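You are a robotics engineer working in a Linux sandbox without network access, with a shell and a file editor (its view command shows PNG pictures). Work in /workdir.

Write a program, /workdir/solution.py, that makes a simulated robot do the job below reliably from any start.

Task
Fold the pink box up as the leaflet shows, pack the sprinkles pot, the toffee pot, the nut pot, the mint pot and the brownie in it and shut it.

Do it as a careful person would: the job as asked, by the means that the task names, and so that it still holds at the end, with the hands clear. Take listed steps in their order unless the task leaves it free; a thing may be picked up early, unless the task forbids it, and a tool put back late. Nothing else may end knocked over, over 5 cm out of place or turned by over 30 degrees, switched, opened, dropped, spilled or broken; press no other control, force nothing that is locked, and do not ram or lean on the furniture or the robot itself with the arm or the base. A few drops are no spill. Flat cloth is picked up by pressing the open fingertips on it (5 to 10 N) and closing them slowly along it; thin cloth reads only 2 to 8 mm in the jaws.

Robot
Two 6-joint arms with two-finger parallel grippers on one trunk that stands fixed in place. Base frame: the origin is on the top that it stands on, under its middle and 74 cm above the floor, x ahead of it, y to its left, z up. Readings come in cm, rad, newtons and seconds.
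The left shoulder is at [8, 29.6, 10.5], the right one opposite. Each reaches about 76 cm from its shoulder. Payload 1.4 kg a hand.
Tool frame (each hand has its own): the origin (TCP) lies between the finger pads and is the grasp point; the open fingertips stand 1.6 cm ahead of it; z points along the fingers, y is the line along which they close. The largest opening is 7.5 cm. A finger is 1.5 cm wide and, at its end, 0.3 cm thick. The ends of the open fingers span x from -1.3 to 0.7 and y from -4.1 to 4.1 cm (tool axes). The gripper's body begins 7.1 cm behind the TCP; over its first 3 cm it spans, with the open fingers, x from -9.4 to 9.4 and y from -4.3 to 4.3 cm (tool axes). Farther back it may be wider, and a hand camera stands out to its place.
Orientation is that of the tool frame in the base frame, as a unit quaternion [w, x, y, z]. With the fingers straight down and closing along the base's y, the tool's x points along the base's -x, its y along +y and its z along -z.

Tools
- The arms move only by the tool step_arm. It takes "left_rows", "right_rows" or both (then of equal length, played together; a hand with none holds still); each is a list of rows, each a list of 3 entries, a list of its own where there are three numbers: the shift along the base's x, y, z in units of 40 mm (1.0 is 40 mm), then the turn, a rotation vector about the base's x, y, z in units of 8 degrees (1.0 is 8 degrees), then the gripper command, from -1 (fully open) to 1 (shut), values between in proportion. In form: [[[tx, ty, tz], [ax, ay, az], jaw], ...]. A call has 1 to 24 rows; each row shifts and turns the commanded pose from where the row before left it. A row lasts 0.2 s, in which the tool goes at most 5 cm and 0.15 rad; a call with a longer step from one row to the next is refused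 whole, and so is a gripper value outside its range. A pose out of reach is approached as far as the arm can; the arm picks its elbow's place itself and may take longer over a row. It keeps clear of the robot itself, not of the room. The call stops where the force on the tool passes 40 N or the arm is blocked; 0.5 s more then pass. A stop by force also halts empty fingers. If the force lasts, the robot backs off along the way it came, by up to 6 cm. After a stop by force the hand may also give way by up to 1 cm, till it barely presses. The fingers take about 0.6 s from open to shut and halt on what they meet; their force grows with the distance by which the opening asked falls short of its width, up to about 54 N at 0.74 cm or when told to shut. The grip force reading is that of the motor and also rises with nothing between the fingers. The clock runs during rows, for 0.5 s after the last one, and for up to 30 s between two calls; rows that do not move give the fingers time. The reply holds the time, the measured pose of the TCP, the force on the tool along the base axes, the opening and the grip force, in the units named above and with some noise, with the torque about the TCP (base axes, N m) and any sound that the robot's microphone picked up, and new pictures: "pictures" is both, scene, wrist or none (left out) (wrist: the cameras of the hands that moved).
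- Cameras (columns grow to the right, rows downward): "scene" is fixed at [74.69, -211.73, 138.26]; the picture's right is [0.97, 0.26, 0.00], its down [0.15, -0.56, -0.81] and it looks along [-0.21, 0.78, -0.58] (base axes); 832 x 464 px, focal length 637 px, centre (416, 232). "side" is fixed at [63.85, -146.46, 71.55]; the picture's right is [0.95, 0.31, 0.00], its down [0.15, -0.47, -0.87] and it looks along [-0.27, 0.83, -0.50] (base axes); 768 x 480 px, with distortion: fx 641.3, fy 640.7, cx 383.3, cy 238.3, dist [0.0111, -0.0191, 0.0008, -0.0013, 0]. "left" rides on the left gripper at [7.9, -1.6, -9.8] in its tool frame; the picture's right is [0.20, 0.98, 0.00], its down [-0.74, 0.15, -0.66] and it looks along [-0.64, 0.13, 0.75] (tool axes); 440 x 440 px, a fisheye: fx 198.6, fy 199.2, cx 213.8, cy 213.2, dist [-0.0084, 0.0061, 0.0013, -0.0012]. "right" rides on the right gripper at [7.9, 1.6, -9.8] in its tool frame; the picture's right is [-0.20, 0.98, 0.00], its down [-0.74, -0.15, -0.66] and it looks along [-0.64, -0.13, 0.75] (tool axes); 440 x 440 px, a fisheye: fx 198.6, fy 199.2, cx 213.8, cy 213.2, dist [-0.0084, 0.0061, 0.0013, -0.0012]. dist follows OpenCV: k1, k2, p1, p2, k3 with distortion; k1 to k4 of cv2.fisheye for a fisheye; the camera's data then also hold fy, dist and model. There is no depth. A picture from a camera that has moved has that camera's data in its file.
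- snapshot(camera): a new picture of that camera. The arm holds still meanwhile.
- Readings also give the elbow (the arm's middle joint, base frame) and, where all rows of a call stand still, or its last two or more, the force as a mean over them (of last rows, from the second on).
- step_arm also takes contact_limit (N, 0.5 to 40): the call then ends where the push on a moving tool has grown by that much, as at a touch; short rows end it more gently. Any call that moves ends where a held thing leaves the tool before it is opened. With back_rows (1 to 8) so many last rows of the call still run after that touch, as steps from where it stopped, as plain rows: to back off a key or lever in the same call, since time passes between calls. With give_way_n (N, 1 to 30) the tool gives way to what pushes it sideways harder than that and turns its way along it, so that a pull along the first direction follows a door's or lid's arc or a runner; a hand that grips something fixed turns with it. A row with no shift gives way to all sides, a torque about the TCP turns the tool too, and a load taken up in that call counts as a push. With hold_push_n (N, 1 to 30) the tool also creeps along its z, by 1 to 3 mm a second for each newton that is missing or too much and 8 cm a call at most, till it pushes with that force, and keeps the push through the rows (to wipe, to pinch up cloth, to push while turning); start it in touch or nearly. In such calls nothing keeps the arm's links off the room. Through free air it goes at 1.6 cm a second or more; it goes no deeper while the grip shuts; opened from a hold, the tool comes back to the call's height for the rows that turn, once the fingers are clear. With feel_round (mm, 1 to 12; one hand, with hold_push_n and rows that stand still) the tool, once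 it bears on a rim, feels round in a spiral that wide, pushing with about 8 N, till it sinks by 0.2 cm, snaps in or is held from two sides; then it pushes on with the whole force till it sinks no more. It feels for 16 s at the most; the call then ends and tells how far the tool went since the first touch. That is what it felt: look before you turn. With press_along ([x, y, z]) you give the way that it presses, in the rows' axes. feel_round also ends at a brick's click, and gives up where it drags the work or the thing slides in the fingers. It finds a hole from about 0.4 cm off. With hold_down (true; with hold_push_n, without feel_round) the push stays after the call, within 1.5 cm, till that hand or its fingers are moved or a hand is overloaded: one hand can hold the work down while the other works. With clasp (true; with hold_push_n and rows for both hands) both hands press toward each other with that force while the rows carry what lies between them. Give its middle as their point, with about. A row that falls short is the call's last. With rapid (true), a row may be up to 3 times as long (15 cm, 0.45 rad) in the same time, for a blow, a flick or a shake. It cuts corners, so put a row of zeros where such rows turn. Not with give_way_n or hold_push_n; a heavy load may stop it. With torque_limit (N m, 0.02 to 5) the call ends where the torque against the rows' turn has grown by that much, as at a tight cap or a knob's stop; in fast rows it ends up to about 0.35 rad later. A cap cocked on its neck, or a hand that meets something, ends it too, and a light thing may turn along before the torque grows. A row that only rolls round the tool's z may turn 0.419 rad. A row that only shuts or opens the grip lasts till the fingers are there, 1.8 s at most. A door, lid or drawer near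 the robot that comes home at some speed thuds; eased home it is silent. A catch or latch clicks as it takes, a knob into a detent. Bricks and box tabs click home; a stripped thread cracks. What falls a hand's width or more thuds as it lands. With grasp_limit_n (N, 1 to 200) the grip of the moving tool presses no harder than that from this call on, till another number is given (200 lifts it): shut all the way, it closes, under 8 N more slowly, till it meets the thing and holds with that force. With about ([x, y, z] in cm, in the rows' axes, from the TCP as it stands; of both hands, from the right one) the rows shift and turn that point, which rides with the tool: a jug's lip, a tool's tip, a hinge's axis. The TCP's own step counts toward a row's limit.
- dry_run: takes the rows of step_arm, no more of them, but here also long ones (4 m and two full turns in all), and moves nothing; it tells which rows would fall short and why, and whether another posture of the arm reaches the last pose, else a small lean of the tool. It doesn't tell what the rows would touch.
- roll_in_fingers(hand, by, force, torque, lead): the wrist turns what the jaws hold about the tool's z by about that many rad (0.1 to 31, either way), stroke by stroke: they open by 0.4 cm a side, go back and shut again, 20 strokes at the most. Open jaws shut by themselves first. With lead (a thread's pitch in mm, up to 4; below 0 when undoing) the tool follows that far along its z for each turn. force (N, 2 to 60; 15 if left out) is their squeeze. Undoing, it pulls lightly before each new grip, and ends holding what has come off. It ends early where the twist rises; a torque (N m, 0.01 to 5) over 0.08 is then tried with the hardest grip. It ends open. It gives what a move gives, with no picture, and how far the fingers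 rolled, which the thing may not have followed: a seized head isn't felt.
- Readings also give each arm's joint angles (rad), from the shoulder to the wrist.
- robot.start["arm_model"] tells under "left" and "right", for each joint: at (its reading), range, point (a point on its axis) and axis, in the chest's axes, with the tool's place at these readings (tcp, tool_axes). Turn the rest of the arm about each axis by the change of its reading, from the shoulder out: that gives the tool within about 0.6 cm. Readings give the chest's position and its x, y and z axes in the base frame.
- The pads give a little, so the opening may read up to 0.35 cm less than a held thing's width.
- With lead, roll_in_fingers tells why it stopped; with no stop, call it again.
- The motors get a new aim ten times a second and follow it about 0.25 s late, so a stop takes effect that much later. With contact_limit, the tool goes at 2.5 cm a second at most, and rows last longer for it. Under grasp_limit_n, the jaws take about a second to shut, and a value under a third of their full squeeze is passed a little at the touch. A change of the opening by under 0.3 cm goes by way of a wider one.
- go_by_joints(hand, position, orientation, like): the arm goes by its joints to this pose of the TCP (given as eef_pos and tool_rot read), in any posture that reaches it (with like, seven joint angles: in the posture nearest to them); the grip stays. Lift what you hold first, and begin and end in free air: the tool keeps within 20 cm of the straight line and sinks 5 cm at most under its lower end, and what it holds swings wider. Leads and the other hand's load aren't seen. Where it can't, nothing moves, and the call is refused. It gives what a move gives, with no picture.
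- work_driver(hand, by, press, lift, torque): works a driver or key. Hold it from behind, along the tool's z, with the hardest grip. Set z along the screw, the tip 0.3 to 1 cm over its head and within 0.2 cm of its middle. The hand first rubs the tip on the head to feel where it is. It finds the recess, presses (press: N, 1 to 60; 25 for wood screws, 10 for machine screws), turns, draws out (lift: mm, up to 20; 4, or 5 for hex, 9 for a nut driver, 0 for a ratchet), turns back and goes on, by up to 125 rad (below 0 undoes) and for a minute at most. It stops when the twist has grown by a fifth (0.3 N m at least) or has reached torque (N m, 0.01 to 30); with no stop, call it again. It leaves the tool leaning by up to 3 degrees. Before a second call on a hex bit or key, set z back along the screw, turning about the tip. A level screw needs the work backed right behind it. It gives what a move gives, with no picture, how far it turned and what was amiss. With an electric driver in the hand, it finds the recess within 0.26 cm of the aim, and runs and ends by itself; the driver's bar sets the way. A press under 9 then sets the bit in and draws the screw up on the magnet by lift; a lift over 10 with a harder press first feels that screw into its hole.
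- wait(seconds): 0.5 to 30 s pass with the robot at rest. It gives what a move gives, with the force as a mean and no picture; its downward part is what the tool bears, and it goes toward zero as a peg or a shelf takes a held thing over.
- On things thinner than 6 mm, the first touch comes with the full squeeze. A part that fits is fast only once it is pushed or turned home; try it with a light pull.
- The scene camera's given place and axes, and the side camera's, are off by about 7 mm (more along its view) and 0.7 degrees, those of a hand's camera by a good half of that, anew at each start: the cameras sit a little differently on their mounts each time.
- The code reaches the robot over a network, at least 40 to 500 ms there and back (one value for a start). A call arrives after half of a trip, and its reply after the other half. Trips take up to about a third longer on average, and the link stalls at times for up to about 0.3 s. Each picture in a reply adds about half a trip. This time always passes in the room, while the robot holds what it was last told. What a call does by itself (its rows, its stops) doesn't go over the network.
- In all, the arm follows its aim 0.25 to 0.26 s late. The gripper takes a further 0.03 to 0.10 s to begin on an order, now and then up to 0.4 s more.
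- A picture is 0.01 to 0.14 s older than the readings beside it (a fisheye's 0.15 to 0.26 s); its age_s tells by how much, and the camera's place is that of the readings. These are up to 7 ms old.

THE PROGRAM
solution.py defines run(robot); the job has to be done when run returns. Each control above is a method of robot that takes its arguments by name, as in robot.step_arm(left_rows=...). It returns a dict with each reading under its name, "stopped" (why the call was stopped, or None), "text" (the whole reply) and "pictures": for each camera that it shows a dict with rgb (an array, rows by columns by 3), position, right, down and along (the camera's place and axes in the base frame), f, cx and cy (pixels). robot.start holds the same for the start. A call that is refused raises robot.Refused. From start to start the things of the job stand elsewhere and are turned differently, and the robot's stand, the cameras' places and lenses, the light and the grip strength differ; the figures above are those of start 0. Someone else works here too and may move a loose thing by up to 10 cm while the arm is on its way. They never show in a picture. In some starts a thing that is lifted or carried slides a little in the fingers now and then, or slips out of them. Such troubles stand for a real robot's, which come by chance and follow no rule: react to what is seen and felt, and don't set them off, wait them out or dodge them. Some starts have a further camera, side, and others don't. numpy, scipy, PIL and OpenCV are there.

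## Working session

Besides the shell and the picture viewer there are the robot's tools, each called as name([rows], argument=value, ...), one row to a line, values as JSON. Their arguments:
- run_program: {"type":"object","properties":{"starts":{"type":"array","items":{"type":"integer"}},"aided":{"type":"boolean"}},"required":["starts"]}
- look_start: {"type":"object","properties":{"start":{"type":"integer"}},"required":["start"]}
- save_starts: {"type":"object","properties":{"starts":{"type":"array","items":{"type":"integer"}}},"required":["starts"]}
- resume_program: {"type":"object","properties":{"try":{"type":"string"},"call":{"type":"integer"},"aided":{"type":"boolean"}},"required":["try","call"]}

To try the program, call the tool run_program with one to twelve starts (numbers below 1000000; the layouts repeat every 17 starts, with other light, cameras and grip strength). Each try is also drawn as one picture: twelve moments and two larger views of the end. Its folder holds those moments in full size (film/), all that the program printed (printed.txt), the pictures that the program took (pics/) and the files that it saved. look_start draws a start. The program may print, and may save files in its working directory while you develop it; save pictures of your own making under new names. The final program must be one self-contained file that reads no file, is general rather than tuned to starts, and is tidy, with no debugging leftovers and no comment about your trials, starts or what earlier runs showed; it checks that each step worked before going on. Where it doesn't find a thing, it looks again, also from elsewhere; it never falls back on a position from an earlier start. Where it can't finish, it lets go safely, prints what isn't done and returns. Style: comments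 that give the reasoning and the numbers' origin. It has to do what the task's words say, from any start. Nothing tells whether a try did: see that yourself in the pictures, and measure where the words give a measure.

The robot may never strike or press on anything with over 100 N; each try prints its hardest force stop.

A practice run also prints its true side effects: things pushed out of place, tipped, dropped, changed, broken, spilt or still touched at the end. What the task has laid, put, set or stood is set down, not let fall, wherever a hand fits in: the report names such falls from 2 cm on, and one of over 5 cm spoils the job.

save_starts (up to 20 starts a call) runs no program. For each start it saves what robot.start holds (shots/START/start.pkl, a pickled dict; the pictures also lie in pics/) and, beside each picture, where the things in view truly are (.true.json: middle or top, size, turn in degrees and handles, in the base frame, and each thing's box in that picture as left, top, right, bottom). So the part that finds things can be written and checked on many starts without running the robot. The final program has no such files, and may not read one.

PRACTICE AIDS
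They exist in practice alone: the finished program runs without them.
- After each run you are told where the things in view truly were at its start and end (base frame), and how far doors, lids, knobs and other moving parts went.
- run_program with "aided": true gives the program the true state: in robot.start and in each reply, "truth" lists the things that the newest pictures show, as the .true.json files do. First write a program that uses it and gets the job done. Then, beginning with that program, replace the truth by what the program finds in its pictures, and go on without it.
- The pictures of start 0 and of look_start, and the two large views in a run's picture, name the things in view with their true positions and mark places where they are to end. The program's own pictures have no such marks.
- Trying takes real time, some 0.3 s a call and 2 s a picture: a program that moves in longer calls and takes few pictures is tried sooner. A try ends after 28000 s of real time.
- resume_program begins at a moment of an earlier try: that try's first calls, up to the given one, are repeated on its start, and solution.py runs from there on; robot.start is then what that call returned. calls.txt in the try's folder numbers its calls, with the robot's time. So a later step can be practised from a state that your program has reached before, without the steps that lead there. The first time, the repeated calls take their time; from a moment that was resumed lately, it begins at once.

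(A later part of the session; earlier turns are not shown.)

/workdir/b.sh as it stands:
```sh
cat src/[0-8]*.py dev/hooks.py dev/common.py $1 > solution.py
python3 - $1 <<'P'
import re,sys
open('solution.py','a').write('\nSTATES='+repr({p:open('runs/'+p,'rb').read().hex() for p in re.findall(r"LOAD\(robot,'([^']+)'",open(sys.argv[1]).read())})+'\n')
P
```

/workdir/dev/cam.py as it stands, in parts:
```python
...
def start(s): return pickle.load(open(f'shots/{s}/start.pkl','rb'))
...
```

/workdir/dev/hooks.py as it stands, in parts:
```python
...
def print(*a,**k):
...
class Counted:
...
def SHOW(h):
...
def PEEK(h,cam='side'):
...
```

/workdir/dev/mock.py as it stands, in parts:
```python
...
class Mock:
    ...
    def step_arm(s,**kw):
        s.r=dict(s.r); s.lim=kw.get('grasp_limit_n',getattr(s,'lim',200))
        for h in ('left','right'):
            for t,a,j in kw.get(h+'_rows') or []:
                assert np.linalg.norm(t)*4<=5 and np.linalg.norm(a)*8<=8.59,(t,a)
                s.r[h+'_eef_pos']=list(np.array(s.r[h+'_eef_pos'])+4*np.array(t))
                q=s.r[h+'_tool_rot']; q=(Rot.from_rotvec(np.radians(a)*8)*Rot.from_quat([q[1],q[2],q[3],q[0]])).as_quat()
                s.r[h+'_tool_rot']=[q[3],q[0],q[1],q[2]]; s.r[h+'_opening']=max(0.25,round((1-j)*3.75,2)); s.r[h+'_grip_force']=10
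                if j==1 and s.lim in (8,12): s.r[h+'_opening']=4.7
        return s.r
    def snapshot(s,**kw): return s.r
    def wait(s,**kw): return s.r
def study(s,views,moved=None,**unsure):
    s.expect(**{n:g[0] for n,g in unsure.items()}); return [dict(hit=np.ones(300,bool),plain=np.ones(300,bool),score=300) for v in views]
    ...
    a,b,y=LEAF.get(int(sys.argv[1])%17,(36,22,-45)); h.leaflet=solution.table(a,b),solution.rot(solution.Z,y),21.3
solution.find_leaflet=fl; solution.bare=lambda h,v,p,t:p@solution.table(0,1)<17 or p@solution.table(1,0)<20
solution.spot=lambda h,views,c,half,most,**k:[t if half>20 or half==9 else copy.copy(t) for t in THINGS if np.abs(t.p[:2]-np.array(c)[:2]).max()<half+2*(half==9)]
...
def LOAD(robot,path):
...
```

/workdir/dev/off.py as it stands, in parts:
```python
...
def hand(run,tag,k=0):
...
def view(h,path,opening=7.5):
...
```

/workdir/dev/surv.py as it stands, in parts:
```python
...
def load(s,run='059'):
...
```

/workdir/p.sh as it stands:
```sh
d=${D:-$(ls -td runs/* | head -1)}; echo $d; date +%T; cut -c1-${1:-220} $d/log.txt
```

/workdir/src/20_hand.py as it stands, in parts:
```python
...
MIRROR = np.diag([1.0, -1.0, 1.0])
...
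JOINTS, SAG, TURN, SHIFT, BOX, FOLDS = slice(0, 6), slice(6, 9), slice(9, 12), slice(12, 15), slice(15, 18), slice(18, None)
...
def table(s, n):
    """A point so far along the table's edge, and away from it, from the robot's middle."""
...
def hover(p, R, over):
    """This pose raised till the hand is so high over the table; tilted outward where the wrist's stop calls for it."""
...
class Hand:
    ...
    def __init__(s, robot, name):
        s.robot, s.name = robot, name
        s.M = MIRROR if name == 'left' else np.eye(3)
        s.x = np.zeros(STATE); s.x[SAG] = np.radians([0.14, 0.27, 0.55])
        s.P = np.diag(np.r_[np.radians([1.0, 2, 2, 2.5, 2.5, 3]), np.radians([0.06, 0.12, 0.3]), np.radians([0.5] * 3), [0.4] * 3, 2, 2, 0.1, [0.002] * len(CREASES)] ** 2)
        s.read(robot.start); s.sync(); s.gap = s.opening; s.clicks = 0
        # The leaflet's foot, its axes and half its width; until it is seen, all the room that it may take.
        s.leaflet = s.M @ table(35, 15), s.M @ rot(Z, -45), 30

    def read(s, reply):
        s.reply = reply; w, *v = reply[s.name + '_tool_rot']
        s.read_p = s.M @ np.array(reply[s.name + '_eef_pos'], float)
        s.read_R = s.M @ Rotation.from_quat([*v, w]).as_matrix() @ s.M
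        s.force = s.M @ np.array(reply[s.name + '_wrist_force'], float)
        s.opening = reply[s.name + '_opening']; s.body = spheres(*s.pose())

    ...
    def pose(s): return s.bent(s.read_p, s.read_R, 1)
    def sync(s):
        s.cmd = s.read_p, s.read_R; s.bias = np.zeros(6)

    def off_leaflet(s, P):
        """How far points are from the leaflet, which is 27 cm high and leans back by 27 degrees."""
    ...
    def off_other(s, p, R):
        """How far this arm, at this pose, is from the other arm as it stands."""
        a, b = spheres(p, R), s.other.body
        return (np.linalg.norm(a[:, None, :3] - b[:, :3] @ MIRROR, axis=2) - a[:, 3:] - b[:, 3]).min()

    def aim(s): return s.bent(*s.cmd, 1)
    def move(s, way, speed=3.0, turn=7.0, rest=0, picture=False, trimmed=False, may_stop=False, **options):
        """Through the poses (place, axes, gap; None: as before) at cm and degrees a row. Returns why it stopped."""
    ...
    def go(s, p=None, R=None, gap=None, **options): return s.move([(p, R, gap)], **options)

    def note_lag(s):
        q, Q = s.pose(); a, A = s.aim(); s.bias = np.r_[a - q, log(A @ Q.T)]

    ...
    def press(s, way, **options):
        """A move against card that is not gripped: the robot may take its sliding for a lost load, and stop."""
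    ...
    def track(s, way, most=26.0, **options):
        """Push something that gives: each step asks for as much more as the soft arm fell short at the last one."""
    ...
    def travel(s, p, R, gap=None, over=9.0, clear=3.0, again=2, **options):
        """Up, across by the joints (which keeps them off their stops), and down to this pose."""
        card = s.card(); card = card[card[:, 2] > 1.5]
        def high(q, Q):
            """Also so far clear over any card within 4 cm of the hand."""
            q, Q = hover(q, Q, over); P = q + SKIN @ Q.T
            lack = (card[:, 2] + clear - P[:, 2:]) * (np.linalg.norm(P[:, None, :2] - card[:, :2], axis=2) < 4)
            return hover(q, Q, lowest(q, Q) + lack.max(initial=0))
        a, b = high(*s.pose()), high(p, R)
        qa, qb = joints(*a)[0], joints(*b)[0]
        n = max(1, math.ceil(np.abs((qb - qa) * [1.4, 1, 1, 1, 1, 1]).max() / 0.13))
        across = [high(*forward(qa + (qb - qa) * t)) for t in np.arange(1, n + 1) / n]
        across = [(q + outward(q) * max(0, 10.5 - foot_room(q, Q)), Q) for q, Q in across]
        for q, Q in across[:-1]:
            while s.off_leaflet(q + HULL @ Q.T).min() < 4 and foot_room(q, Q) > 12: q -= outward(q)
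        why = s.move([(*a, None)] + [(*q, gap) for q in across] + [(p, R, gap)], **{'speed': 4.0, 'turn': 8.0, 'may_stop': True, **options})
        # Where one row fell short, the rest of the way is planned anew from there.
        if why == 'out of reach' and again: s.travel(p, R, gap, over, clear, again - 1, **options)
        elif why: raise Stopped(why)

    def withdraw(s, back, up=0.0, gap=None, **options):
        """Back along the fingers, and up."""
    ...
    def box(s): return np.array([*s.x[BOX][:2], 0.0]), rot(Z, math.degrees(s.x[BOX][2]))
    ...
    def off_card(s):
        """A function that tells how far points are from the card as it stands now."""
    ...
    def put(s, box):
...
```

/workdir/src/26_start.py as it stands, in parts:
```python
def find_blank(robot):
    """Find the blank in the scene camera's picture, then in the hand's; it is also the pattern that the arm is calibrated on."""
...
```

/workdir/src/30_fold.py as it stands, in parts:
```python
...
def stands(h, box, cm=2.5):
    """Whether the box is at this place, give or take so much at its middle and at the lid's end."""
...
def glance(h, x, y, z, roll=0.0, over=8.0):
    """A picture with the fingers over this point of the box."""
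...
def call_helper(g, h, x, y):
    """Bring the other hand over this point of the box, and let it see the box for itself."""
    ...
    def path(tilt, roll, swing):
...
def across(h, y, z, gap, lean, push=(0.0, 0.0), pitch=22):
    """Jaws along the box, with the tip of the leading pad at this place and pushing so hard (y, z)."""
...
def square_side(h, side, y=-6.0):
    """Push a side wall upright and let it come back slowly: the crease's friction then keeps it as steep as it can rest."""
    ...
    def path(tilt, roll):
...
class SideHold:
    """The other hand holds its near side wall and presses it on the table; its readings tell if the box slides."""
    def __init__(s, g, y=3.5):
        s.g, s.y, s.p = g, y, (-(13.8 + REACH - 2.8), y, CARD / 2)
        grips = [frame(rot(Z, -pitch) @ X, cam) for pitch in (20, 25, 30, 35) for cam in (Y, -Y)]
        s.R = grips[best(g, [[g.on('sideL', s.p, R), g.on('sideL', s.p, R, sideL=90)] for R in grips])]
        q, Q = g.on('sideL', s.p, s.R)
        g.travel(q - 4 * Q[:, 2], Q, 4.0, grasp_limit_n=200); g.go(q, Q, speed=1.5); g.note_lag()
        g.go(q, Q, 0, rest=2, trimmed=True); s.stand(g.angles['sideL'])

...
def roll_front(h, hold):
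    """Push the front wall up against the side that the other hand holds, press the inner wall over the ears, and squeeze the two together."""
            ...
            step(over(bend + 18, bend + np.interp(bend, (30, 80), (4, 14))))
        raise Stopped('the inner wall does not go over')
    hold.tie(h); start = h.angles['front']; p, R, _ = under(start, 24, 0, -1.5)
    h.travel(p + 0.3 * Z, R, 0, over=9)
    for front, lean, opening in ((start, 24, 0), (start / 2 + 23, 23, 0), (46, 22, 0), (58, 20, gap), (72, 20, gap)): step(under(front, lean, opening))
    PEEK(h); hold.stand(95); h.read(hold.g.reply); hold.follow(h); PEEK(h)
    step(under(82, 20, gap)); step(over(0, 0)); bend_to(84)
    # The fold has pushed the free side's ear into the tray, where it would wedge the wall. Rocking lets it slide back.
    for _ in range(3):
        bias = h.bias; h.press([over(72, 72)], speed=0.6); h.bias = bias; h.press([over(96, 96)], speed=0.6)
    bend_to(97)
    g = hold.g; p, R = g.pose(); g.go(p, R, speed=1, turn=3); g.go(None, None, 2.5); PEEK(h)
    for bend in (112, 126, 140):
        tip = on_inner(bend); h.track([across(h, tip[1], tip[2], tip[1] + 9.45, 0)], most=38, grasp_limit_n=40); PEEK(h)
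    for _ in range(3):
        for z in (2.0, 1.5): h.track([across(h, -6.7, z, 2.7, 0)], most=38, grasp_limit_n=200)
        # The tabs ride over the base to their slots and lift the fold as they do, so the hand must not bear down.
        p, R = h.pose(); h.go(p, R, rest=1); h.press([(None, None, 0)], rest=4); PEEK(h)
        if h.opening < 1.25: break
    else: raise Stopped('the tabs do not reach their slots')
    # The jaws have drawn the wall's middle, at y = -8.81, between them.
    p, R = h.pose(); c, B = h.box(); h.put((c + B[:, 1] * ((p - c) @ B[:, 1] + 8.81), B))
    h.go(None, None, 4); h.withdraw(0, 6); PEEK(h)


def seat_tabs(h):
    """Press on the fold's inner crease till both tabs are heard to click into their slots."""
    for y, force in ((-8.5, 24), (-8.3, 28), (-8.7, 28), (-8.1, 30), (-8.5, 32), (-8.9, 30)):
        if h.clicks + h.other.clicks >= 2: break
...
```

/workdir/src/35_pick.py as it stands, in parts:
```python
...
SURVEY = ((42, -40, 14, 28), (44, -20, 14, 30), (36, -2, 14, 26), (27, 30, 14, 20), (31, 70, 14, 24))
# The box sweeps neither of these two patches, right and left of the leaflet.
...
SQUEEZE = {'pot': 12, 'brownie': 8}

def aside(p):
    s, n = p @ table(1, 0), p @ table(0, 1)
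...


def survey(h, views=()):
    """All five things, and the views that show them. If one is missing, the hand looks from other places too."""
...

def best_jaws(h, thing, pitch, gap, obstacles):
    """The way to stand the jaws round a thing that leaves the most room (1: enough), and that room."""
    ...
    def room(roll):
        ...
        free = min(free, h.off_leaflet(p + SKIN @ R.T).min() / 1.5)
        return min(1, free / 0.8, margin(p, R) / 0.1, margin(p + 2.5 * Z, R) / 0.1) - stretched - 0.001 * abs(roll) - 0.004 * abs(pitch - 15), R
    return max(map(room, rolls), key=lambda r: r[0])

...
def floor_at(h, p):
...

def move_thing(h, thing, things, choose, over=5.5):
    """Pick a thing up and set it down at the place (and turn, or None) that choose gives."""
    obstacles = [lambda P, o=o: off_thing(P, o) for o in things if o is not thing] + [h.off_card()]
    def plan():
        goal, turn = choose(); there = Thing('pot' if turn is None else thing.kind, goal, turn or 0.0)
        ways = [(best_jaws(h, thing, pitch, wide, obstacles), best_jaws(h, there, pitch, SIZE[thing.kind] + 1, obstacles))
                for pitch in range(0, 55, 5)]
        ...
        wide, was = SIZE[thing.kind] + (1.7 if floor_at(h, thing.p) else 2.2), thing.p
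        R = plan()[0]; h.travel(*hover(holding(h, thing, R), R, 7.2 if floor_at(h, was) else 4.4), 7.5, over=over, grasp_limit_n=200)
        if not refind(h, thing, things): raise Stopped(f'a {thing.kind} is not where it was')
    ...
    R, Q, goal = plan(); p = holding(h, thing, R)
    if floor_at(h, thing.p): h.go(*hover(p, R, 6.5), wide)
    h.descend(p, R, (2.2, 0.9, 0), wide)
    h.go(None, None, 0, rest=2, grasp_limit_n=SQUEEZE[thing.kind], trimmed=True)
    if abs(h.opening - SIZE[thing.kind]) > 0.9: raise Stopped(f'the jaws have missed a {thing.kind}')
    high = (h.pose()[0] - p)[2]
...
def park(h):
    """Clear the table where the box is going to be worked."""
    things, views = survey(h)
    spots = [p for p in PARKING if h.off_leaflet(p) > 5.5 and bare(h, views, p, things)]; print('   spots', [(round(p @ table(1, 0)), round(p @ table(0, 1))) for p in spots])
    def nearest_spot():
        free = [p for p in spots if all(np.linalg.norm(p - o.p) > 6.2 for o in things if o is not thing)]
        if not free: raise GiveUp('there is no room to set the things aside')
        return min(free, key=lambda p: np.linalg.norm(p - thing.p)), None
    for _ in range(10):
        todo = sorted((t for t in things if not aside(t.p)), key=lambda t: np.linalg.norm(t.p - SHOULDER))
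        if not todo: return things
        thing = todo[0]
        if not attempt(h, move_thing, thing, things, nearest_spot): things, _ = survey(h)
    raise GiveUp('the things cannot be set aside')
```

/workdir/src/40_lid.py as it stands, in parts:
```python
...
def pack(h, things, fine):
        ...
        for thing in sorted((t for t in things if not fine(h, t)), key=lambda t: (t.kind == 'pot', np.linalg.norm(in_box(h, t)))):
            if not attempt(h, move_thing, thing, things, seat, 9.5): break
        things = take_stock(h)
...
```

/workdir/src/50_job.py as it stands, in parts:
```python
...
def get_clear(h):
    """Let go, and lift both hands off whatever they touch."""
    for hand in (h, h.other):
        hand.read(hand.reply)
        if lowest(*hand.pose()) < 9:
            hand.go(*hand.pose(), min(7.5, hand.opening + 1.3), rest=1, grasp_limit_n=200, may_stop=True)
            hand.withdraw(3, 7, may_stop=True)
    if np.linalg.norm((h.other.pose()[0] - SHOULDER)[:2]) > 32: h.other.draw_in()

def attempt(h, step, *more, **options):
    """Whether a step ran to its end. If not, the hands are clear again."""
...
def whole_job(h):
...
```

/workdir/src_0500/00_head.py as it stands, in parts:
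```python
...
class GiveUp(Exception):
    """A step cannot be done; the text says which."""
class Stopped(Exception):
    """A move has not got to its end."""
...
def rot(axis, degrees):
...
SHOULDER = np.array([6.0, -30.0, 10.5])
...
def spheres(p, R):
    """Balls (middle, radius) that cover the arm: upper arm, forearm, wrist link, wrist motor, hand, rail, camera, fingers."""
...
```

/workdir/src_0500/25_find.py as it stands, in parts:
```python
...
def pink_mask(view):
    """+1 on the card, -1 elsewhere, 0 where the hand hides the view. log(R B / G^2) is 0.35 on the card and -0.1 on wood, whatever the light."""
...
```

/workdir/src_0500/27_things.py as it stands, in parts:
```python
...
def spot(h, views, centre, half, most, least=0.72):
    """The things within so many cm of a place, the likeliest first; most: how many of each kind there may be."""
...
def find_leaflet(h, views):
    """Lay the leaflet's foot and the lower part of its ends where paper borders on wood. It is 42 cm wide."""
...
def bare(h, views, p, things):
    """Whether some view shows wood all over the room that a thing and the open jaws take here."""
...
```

```bash
cd /workdir; python3 - <<'P'
import re
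def sub(path,*pairs):
    s=open(path).read()
    for a,b in pairs:
        assert s.count(a)>=1,(path,a); s=s.replace(a,b)
    open(path,'w').write(s)
open('dev/ed.py','w').write('''def sub(path,*pairs):
    s=open(path).read()
    for a,b in pairs:
        assert s.count(a)>=1,(path,a); s=s.replace(a,b)
    open(path,'w').write(s)
''')
sub('src/20_hand.py',
("s.read(robot.start); s.sync(); s.gap = s.opening; s.clicks = 0","s.read(robot.start); s.sync(); s.gap = s.opening; s.clicks = 0; s.adrift = False"),
("s.opening = reply[s.name + '_opening']; s.body","s.opening, s.squeeze = reply[s.name + '_opening'], reply[s.name + '_grip_force']; s.body"),
("""        s.cmd = s.read_p, s.read_R; s.bias = np.zeros(6)
""","""        s.cmd = s.read_p, s.read_R; s.bias = np.zeros(6); s.adrift = True

    def anchor(s):
        \"\"\"Rows go on from the robot's last aim, which is known only roughly after a stop. A move by joints names it outright.\"\"\"
        x, y, z, w = Rotation.from_matrix(s.M @ s.cmd[1] @ s.M).as_quat().tolist()
        try:
            s.read(s.robot.go_by_joints(hand=s.name, position=(s.M @ s.cmd[0]).tolist(), orientation=[w, x, y, z], like=s.reply[s.name + '_joint angles']))
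        except s.robot.Refused as e:
            print('REFUSED', e); return
        s.adrift = False; SHOW(s)
"""),
('''        """How far this arm, at this pose, is from the other arm as it stands."""
        a, b = spheres(p, R), s.other.body
        return (np.linalg.norm(a[:, None, :3] - b[:, :3] @ MIRROR, axis=2) - a[:, 3:] - b[:, 3]).min()''',
'''        """How far this arm, at this pose, is from the other arm as it stands, and its links from the leaflet, which they may pass closer."""
        a, b = spheres(p, R), s.other.body; links = a[a[:, 3] > 3]
        arms = np.linalg.norm(a[:, None, :3] - b[:, :3] @ MIRROR, axis=2) - a[:, 3:] - b[:, 3]
        return min(arms.min(), (s.off_leaflet(links[:, :3]) - links[:, 3]).min() + 2)'''),
("""    def note_lag(s):""","""    def grip(s, limit):
        \"\"\"Shut the jaws, and wait till they bear on something: under a low limit they close slowly.\"\"\"
        s.press([(None, None, 0)], rest=2, grasp_limit_n=limit)
        for _ in range(5):
            if s.squeeze > 0.5 * min(limit, 50): break
            s.move([], rest=2, may_stop=True)

    def note_lag(s):"""),
("""        a, b = high(*s.pose()), high(p, R)
""","""        a, b = high(*s.pose()), high(p, R)
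        if s.adrift and not s.go(*a, may_stop=True): s.anchor()
"""))
sub('src/30_fold.py',("for pitch in (20, 25, 30, 35) for cam in (Y, -Y)]","for pitch in (30, 35, 25) for cam in (Y, -Y)]"))
P
cat > dev/e1.py <<'P'
def roll_front2(h, hold):
    src=ROLL_SRC
    exec(src,globals()); roll_part(h,hold)
def job(robot):
    h,g=LOAD(robot,'074_start43/state_roll.pkl'); h.adrift=g.adrift=False
    p,R=h.aim()
    for d in ((1,0,0),(0,0,1),(0,0,0)): h.go(p+np.array(d)*2,R)
    h.cmd=(h.cmd[0]+[0,1,-1],rot(X,2)@h.cmd[1]); h.go(p,R); h.anchor(); print(h.reply['text'][:300])
    for d in ((1,0,0),(0,0,1),(0,0,0)): h.go(p+np.array(d)*2,R)
    call_helper(g, h, 6, 8); hold = SideHold(g)
    h.study([glance(h, -2, -13, 13, 60, over=11)], (0.5, 1), sideR=(70,))
    square_side(h, -1)
    roll_front(h, hold)
    for N,F,leans in ((30,0,(0,)),(30,20,(0,-6,-12,-16)),):
        for lean in leans:
            t=math.radians(-lean); gap=0.97*math.cos(t)+3.9*math.sin(t)
            p,R,_=across(h,-8.33,1.5-0.97*math.sin(t),gap,lean,(0,-F))
            if F==0: h.go(None,None,0,rest=2,grasp_limit_n=N); h.note_lag(); z0=h.pose()[0][2]-p[2]; print('z0',z0)
            else: h.press([(p+z0*Z,R,0)],speed=0.5,turn=3,rest=1)
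            PEEK(h); print('clicks',h.clicks)
    p,R,_=across(h,-8.33,1.5,0.97,0); h.press([(p+z0*Z,R,0)],speed=0.5,turn=3,rest=1); PEEK(h)
    h.go(None,None,1.7,rest=2,grasp_limit_n=200,may_stop=True); PEEK(h)
    if h.squeeze<2:
        h.go(None, None, 4); h.withdraw(0, 6); PEEK(h); print(seat_tabs(h))
P
python3 - <<'P'
import sys; sys.path.insert(0,'/workdir/dev'); from ed import sub
sub('/workdir/src/30_fold.py',("""+ 8.81), B))
    h.go(None, None, 4); h.withdraw(0, 6); PEEK(h)
""","""+ 8.81), B))
"""))
sub('/workdir/dev/mock.py',("    def wait(s,**kw): return s.r","    def wait(s,**kw): return s.r\n    def go_by_joints(s,**kw): return s.r"),("s.r[h+'_grip_force']=10","s.r[h+'_grip_force']=40*(j==1)"))
P
sed -i '1,3d' dev/e1.py; sh b.sh dev/e1.py; python3 dev/mock.py 9 | cut -c1-150; python3 -c "
import pickle; print(pickle.load(open('shots/9/start.pkl','rb')).keys())"
```

```text
plan __init__:1161 0 0.21
   !! leaflet 1.2 5 [ 2.  -4.3 -7.1] 23 16 5 of 8 left stand:1168
mock done
dict_keys(['stopped', 'text', 'clock', 'left_eef_pos', 'left_tool_rot', 'left_wrist_force', 'left_torque', 'left_opening', 'left_grip_force', 'left_joint angles', 'left_elbow', 'right_eef_pos', 'right_tool_rot', 'right_wrist_force', 'right_torque', 'right_opening', 'right_grip_force', 'right_joint angles', 'right_elbow', 'chest position', 'chest axes', 'pictures', 'arm_model'])
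```

resume_program(try="074_start43", call=269, aided=true)

```text
start 43: the program ran to its end; ended at 522 s after 4 calls; force stops 2, the hardest at 42 N; side effects: none; picture: runs/075_start43/film.png
truly, at the start (base frame, cm): pink box middle [27.6, -28.6, 0.2], turned 55.0 degrees; sprinkles pot middle [55.1, -45.6, 1.4], turned -38.0 degrees; pink box inside top [27.5, -28.5, 0.3], turned 55.0 degrees; toffee pot middle [20.1, 0.4, 1.4], turned -152.0 degrees; nut pot middle [35.6, -57.5, 1.4], turned 55.0 degrees; mint pot middle [42.3, -67.2, 1.4], turned -33.0 degrees; brownie middle [63.3, -55.0, 1.2], turned 154.0 degrees; black shaft seal middle [28.3, 15.6, 0.7], turned -43.0 degrees; pink box left side middle [21.1, -37.8, 0.2], turned to 0.0 degrees (shut 90.0, open 0.0); pink box left front ear middle [30.8, -44.5, 0.2], turned to -0.0 degrees (shut 90.0, open 0.0); pink box left back ear middle [11.6, -31.0, 0.2], turned to 0.0 degrees (shut 90.0, open 0.0); pink box front wall middle [37.2, -35.3, 0.2], turned to -0.0 degrees (shut 90.0, open 0.0); pink box wall top middle [39.6, -37.0, 0.2], turned to -0.0 degrees (shut 90.0, open 0.0); pink box inner wall middle [41.9, -38.6, 0.2], turned to 0.0 degrees (shut 90.0, open 0.0); pink box back wall middle [18.0, -21.8, 0.2], turned to -0.0 degrees (shut 90.0, open 0.0); pink box left lid wing middle [2.7, -23.6, 0.2], turned to 0.0 degrees (shut 90.0, open 0.0)
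truly, at the end (base frame, cm): pink box middle [26.9, -40.1, 0.2], turned 65.0 degrees; sprinkles pot middle [58.3, -41.9, 1.4], turned -33.0 degrees; pink box inside top [26.7, -40.1, 0.3], turned 65.0 degrees; toffee pot middle [19.8, 7.4, 1.4], turned -136.0 degrees; nut pot middle [64.5, -44.9, 1.4], turned 84.0 degrees; mint pot middle [63.3, -38.8, 1.4], turned 13.0 degrees; brownie middle [63.3, -55.0, 1.2], turned 154.0 degrees; pink box right back ear middle [20.6, -26.1, 2.3], turned to -0.4 degrees (shut 90.0, open 0.0); pink box right lid wing middle [10.3, -20.9, 0.2], turned to 0.6 degrees (shut 90.0, open 0.0); pink box back wall middle [16.3, -35.1, 0.2], turned to 0.4 degrees (shut 90.0, open 0.0); pink box right side middle [31.2, -31.1, 2.4], turned to 58.5 degrees (shut 90.0, open 0.0); pink box lid middle [6.2, -30.3, 0.2], turned to -0.2 degrees (shut 90.0, open 0.0); pink box left side middle [22.9, -48.6, 2.7], turned to 74.2 degrees (shut 90.0, open 0.0); pink box left back ear middle [12.3, -43.6, 2.6], turned to -1.0 degrees (shut 90.0, open 0.0); pink box lid flap middle [-3.5, -25.7, 0.2], turned to 0.0 degrees (shut 90.0, open 0.0); pink box left front ear middle [33.5, -53.6, 2.7], turned to 1.3 degrees (shut 90.0, open 0.0)
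truly, parts that move: pink box left side turns from 90 (shut) to 0 (open) degrees: 0 at the start, -0.3 to 137.8 on the way, 74.2 at the end; pink box left front ear turns from 90 (shut) to 0 (open) degrees: -0 at the start, -7.2 to 46.3 on the way, 1.3 at the end; pink box left back ear turns from 90 (shut) to 0 (open) degrees: 0 at the start, -6.4 to 0 on the way, -1 at the end; pink box front wall turns from 90 (shut) to 0 (open) degrees: -0 at the start, -7.6 to 0.6 on the way, -1 at the end; pink box wall top turns from 90 (shut) to 0 (open) degrees: -0 at the start, -0 to 4.2 on the way, 1.2 at the end; pink box inner wall turns from 90 (shut) to 0 (open) degrees: 0 at the start, 0 to 1.7 on the way, 1.3 at the end; pink box back wall turns from 90 (shut) to 0 (open) degrees: -0 at the start, -0.4 to 1.4 on the way, 0.4 at the end; pink box left lid wing turns from 90 (shut) to 0 (open) degrees: 0 at the start, 0 to 0.2 on the way, 0.2 at the end
ABORT Stopped('out of reach')
```

```bash
cd /workdir; cat > c.sh <<'P'
sh p.sh 330 | grep -vE 'tips|follow|^plan|!! other' | sed -e 's/BOX\[[^]]*\] //; s/tilt0//; s/earB.=[0-9]* //g; s/  */ /g' | cut -c1-${1:-170}
P
sh c.sh | awk 'NR<16 || /roll_front:12[0-9][0-9]|job|peek|z0|clicks|seat|True|False|leant|reach/' | grep -v '^ bend' | cut -c1-170
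```

```text
runs/075_start43
05:37:54
#270r job:1727 t=520 box[-18.13 -13.39 24.32] err[-20.14 -7.17 12.81] r[-25.9 -7. -3.7] F[ 0. 1. -2.] o=7.51/7.50 g=0.0 
#271r job:1727 t=520 box[-19.97 -12.56 26.63] err[-20.58 -7.76 13.13] r[-28. -6.5 -7.3] F[ 1. 1. -2.] o=7.51/7.50 g=0.1 
#272r job:1727 t=521 box[-19.9 -11.67 24.14] err[-20.51 -6.87 12.64] r[-25.5 -6.8 -7.6] F[ 1. -1. 1.] o=7.51/7.50 g=0.0 
#273r job:1728 t=522 box[-19.92 -12.15 24.66] err[0. 0. 0.] r[0. 0. 0.] F[0. 0. 0.] o=7.51/7.50 g=0.1 ['right hand out of reach, approached as far as the arm can: row 1 (
ABORT Stopped('out of reach') ['job:1728', 'go:528', 'move:525']
```

```bash
cd /workdir; python3 - <<'P'
import sys; sys.path.insert(0,'dev'); from ed import sub
sub('src/35_pick.py',
("""# The box sweeps neither of these two patches, right and left of the leaflet.
PARKING = [table(*q) for q in ((66.5, 16), (71.5, 11.7), (73, 18), (78.5, 7.5), (78.5, 14), (9, 20), (15.5, 19), (2.5, 19))]
""",""),
("""    s, n = p @ table(1, 0), p @ table(0, 1)
    return np.linalg.norm((p - SHOULDER)[:2]) < 62.5 and (s < 17 and n > 17.5 or s > 65.5 and n > 11 or s > 77.5 and n > 5.5)
""","""    \"\"\"Whether this place is in one of the two patches, left and right of the leaflet, that the box never sweeps.\"\"\"
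    s, n = p @ table(1, 0), p @ table(0, 1)
    return s < 17 and n > 17.5 or s > 65.5 and n > 11 or s > 77.5 and n > 5.5
"""),
("""    spots = [p for p in PARKING if h.off_leaflet(p) > 5.5 and bare(h, views, p, things)]; print('   spots', [(round(p @ table(1, 0)), round(p @ table(0, 1))) for p in spots])
    def nearest_spot():
        free = [p for p in spots if all(np.linalg.norm(p - o.p) > 6.2 for o in things if o is not thing)]
        if not free: raise GiveUp('there is no room to set the things aside')
        return min(free, key=lambda p: np.linalg.norm(p - thing.p)), None
""","""    def radius(p): return np.linalg.norm((p - SHOULDER)[:2])
    spots = [table(s, n) for s in np.arange(2, 86, 1.2) for n in np.arange(6, 26, 1.2)]
    spots = [p for p in spots if radius(p) < 62 and all(aside(p + table(*d)) for d in ((0.8, -0.8), (-0.8, -0.8))) and h.off_leaflet(p) > 5.5]
    spots = [p for p in spots if bare(h, views, p, things)]; print('   spots', len(spots))
    def nearest_spot():
        # The open jaws need 1.8 cm between two things, and more at the brownie's corners.
        def crowded(p): return max([0] + [(6.4 if o.kind == thing.kind else 7.4) - np.linalg.norm(p - o.p) for o in things if o is not thing])
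        if not spots or min(map(crowded, spots)) > 1: raise GiveUp('there is no room to set the things aside')
        return min(spots, key=lambda p: radius(p) + 0.4 * np.linalg.norm(p - thing.p) + 40 * crowded(p)), None
"""),
("""    for _ in range(10):
        todo = sorted((t for t in things if not aside(t.p)), key=lambda t: np.linalg.norm(t.p - SHOULDER))
        if not todo: return things
        thing = todo[0]
        if not attempt(h, move_thing, thing, things, nearest_spot): things, _ = survey(h)
""","""    failures = 0
    while failures < 6:
        todo = sorted((t for t in things if not aside(t.p)), key=lambda t: radius(t.p))
        if not todo: return things
        thing = todo[0]
        if not attempt(h, move_thing, thing, things, nearest_spot, failures): things, failures = survey(h)[0], failures + 1
"""),
("def best_jaws(h, thing, pitch, gap, obstacles):","def best_jaws(h, thing, pitch, gap, obstacles, liked=0):"),
("- 0.001 * abs(roll) -","- (0.003 if liked else 0.001) * abs(roll - liked) -"),
("def move_thing(h, thing, things, choose, over=5.5):\n    \"\"\"Pick a thing up and set it down at the place (and turn, or None) that choose gives.\"\"\"",
 "def move_thing(h, thing, things, choose, failures, over=5.5):\n    \"\"\"Pick a thing up and set it down at the place (and turn, or None) that choose gives; after a failure, with the jaws turned otherwise.\"\"\""),
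("+ [h.off_card()]\n","+ [h.off_card()]\n    # The robot keeps the hand about 6 cm from the axis of its mast.\n    obstacles.append(lambda P: np.hypot(P[:, 0], P[:, 1]) - 6)\n"),
("best_jaws(h, thing, pitch, wide, obstacles),","best_jaws(h, thing, pitch, wide, obstacles, (0, 0, 60, -60)[failures % 4]),"),
("7.2 if floor_at(h, was) else 4.4)","7.5)"),
("    if floor_at(h, thing.p): h.go(*hover(p, R, 6.5), wide)\n","    h.go(*hover(p, R, 6.5 if floor_at(h, thing.p) else 4.4), wide)\n"),
("    h.go(None, None, 0, rest=2, grasp_limit_n=SQUEEZE[thing.kind], trimmed=True)\n","    h.grip(SQUEEZE[thing.kind])\n"),
)
sub('src/40_lid.py',("    for _ in range(5):\n        for thing in sorted","    for failures in range(6):\n        for thing in sorted"),("things, seat, 9.5)","things, seat, failures, 9.5)"))
s=open('src/30_fold.py').read()
a=s.index("    for _ in range(3):\n        for z in (2.0, 1.5)"); b=s.index("def seat_tabs")
s=s[:a]+'''    for force in (20, 26, 30, 26, 30):
        for z in (2.0, 1.5): h.track([across(h, -6.7, z, 2.7, 0)], most=38, grasp_limit_n=200)
        # The tabs ride over the base to their slots and lift the fold as they do, so the hand must not bear down yet.
        p, R = h.pose(); h.go(p, R, rest=1); h.grip(200); PEEK(h)
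        # The jaws have drawn the box to where its front, at y = -9.3, lies on the outer pad.
        p, R = h.pose(); c, B = h.box(); h.put((c + B[:, 1] * ((p - c) @ B[:, 1] + 9.3 - max(0.97, h.opening) / 2), B))
        if h.opening > 1.25: continue
        # Rocked about the fold's outer corner, the inner fingertip draws the inner wall down, and the tabs into their slots.
        h.grip(30); h.note_lag(); z = (h.pose()[0] - across(h, -8.33, 0, 0.97, 0)[0])[2]
        for lean, down in ((0, force), (7, force), (14, force), (0, 0)):
            t = math.radians(lean); p, R, _ = across(h, -8.33, z - 0.97 * math.sin(t), 0.97 * math.cos(t) + 3.9 * math.sin(t), -lean, (0, -down))
            h.press([(p, R, 0)], speed=0.5, turn=3, rest=1); PEEK(h)
        # A wall that has not caught springs open and bears on both pads.
        h.press([(None, None, 1.7)], rest=2, grasp_limit_n=200); PEEK(h)
        if h.squeeze < 1.2: break
    else: raise Stopped('the tabs do not catch in their slots')
    h.go(None, None, 4); h.withdraw(0, 6); PEEK(h)


'''+s[b:]
open('src/30_fold.py','w').write(s)
sub('src/50_job.py',("""            hand.withdraw(3, 7, may_stop=True)
""","""            # Along the fingers, unless the other arm is in the way.
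            if hand.withdraw(3, 7, may_stop=True): hand.withdraw(0, 7, may_stop=True)
"""),("    for hand in (h, h.other):\n","    for hand in (h.other, h):\n"))
P
cat > dev/full.py <<'P'
def job(robot):
    robot=Counted(robot); h=find_blank(robot)
    p,R=h.aim(); p=p+4*Z
    for d in ((1,0,0),(0,0,1),(0,0,0)): h.go(p+np.array(d)*2,R)
    h.cmd=(h.cmd[0]+[0,1,-1],rot(X,2)@h.cmd[1]); h.go(p,R); h.anchor(); print(h.reply['text'][:200])
    for d in ((1,0,0),(0,0,1),(0,0,0)): h.go(p+np.array(d)*2,R)
    whole_job(h); PEEK(h,'scene')
P
sh b.sh dev/full.py
cat > /tmp/t4.py <<'P'
import sys; sys.path.insert(0,'dev')
from off import *
import time
for st in (34,36,37,38,40,41,43,46):
    h,_=hand('074_start43','parked'); g,_=hand('074_start43','parked',1); h.other=g; h.x[:15]=0; h.x[6:9]=np.radians([0.14,0.27,0.55]); h.leaflet=S.table(35,15),S.rot(S.Z,-45),30
    P=sorted(glob.glob(f'runs/074_start{st}/pics/*_right.png'))[1:]
    V=[view(h,p) for p in P[:14]]; h.grey=np.median(np.concatenate([v.yellow[S.pink_mask(v)>0] for v in V[:8]]))
    views=V[8:13]; S.survey=lambda h,views=views:(S.find_leaflet(h,views),(S.spot(h,views,(35,-30),56,S.KIT),views))[1]
    def mv(h,f,thing,things,choose,k): thing.p=choose()[0]; return True
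    S.attempt=mv; t=time.time()
    try: print(st,S.park(h),round(time.time()-t,1))
    except S.GiveUp as e: print(st,e)
P
python3 /tmp/t4.py | grep -v leaflet
```

```text
   spots 106
34 [] 2.1
   spots 108
36 [pot(66.8,12.0,-12|0.96)] 1.8
   spots 89
37 [pot(66.8,12.0,-12|0.78)] 1.8
   spots 103
38 [pot(74.0,12.0,-12|0.86), brownie(80.0,7.2,56|0.84), pot(66.8,12.0,-12|0.76), pot(66.8,19.2,-12|0.73)] 2.0
   spots 45
40 [] 1.8
   spots 86
41 [pot(10.4,19.2,-12|0.96), pot(66.8,12.0,-12|0.82)] 2.0
   spots 102
43 [pot(66.8,12.0,-12|0.78), pot(11.6,19.2,-12|0.77), pot(74.0,12.0,-12|0.74)] 2.0
   spots 70
46 [pot(11.6,19.2,-12|0.97), brownie(72.8,15.6,26|0.92), pot(78.8,7.2,-12|0.79), pot(66.8,12.0,-12|0.77)] 2.0
```

```bash
cd /workdir; sed -i 's/p@solution.table(0,1)<17 or/p@solution.table(0,1)<20 or/' dev/mock.py; (python3 dev/mock.py 9 > /tmp/m9.txt 2>&1 &  python3 dev/mock.py 12 > /tmp/m3.txt 2>&1; wait); for f in /tmp/m9.txt /tmp/m3.txt; do grep -vE '^plan' $f | uniq | cut -c1-130 | tr '\n' ';' | sed 's/  */ /g'; echo; grep -E 'plan (fold_side|__init|lift|pinch)' $f | tr '\n' ';'; echo; done
```

```text
 room 0.92 0.89; room 0.98 0.98; room 0.9 0.92; room 0.92 0.88;=== saved parked at call 91; !! low -2.82 pinch_ear:961; !! low -2.86 pinch_ear:961; !! other arm 1.6 row 21 of 22 right fold_side:1027; !! other arm 1.8 row 0 of 1 right fold_side:1027; !! other arm 1.1 row 0 of 1 right fold_side:1027; !! other arm 1.5 row 0 of 2 right fold_side:1028; !! other arm 2.0 row 0 of 2 right fold_side:1029; !! other arm 2.1 row 0 of 33 right fold_side:1030;=== saved sides at call 172;=== saved ears at call 236; !! margin -0.02 row 12 of 13 carry:1055 [-0.78 0.78 1.11 1.55 1.36 0.21] [ 0.38 0.29 0.19 0.09 -0.02] [ 33.74 -51.28 ;=== saved roll at call 260; !! leaflet 0.4 5 [ 2.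 -4.3 -7.1] 23 17 7 of 8 left stand:1168; !! leaflet 1.3 0 [ 2. -4.3 -7.1] 23 17 7 of 6 left stand:1168;=== saved tray at call 391;=== saved far at call 415; !! other arm 2.9 row 0 of 1 right fold_edge:1401;=== saved edges at call 520; room 0.88 0.83; !! thing -0.1 right grip:532; room 0.9 0.87; !! thing -0.6 right grip:532; room 0.88 0.75; !! thing -1.0 right grip:532; room 0.72 0.34; !! thing -0.6 right grip:532; room 0.65 0.58; !! leaflet 0.8 1 [10. -1. -9.] 25 19 11 of 2 right move_thing:1337; !! leaflet 0.4 0 [10. -1. -9.] 25 19 10 of 1 right move_thing:1337; !! leaflet 0.4 0 [10. -1. -9.] 25 19 10 of 1 right grip:532; !! thing -0.6 right grip:532;=== saved packed at call 603;=== saved close at call 620; !! other arm 2.7 row 2 of 3 left shut:1481; !! other arm 2.6 row 1 of 2 left shut:1481; !! other arm 2.6 row 0 of 2 left shut:1481; !! other arm 2.7 row 0 of 2 left shut:1481; !! other arm 2.8 row 0 of 2 left shut:1481;DONE;mock done;
plan pinch_ear:954 7 0.27;plan lift_side:970 0 0.3;plan pinch_ear:954 0 0.3;plan lift_side:970 0 0.3;plan fold_side:1022 0 0.13;plan fold_side:1022 1 0.06;plan __init__:1161 0 0.13;
 room 1.0 1.0; room 0.94 0.96; !! other arm 2.5 row 1 of 2 right move_thing:1344; !! other arm 2.4 row 0 of 1 right move_thing:1344; !! other arm 2.4 row 0 of 1 right move_thing:1347; !! other arm 2.4 row 0 of 2 right move_thing:1347; room 0.92 0.92;=== saved parked at call 77; !! low -2.94 pinch_ear:960; !! low -3.53 pinch_ear:961; !! low -2.91 pinch_ear:961;=== saved sides at call 157;=== saved ears at call 221; !! margin -0.02 row 12 of 13 carry:1055 [-0.78 0.78 1.11 1.55 1.36 0.21] [ 0.38 0.29 0.19 0.09 -0.02] [ 33.74 -51.28 ;=== saved roll at call 245;=== saved tray at call 376;=== saved far at call 400;=== saved edges at call 505; room 0.96 0.92; !! thing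 -0.9 right grip:532; room 0.9 0.87; !! thing -0.4 right grip:532; room 0.88 0.75; !! thing -0.7 right grip:532; room 0.92 0.34; !! thing -0.6 right grip:532; room 0.98 0.58; !! thing -1.1 right grip:532;=== saved packed at call 589;=== saved close at call 606; !! other arm 2.7 row 2 of 3 left shut:1481; !! other arm 2.6 row 1 of 2 left shut:1481; !! other arm 2.6 row 0 of 2 left shut:1481; !! other arm 2.7 row 0 of 2 left shut:1481; !! other arm 2.8 row 0 of 2 left shut:1481;DONE;mock done;
plan pinch_ear:954 3 0.28;plan lift_side:970 0 0.3;plan pinch_ear:954 0 0.3;plan lift_side:970 0 0.3;plan fold_side:1022 0 0.13;plan fold_side:1022 0 0.13;plan __init__:1161 0 0.3;
```

```bash
cd /workdir && wc -l src/* dev/full.py dev/hooks.py dev/common.py && cat dev/full.py && cat b.sh p.sh c.sh
```

```text
  147 src/00_head.py
  237 src/10_vision.py
  325 src/20_hand.py
   49 src/25_find.py
   18 src/26_start.py
   90 src/27_things.py
  379 src/30_fold.py
  124 src/35_pick.py
  116 src/40_lid.py
  137 src/50_job.py
    7 dev/full.py
  102 dev/hooks.py
   15 dev/common.py
 1746 total
def job(robot):
    robot=Counted(robot); h=find_blank(robot)
    p,R=h.aim(); p=p+4*Z
    for d in ((1,0,0),(0,0,1),(0,0,0)): h.go(p+np.array(d)*2,R)
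    h.cmd=(h.cmd[0]+[0,1,-1],rot(X,2)@h.cmd[1]); h.go(p,R); h.anchor(); print(h.reply['text'][:200])
    for d in ((1,0,0),(0,0,1),(0,0,0)): h.go(p+np.array(d)*2,R)
    whole_job(h); PEEK(h,'scene')
cat src/[0-8]*.py dev/hooks.py dev/common.py $1 > solution.py
python3 - $1 <<'P'
import re,sys
open('solution.py','a').write('\nSTATES='+repr({p:open('runs/'+p,'rb').read().hex() for p in re.findall(r"LOAD\(robot,'([^']+)'",open(sys.argv[1]).read())})+'\n')
P
d=${D:-$(ls -td runs/* | head -1)}; echo $d; date +%T; cut -c1-${1:-220} $d/log.txt
sh p.sh 330 | grep -vE 'tips|follow|^plan|!! other' | sed -e 's/BOX\[[^]]*\] //; s/tilt0//; s/earB.=[0-9]* //g; s/  */ /g' | cut -c1-${1:-170}
```

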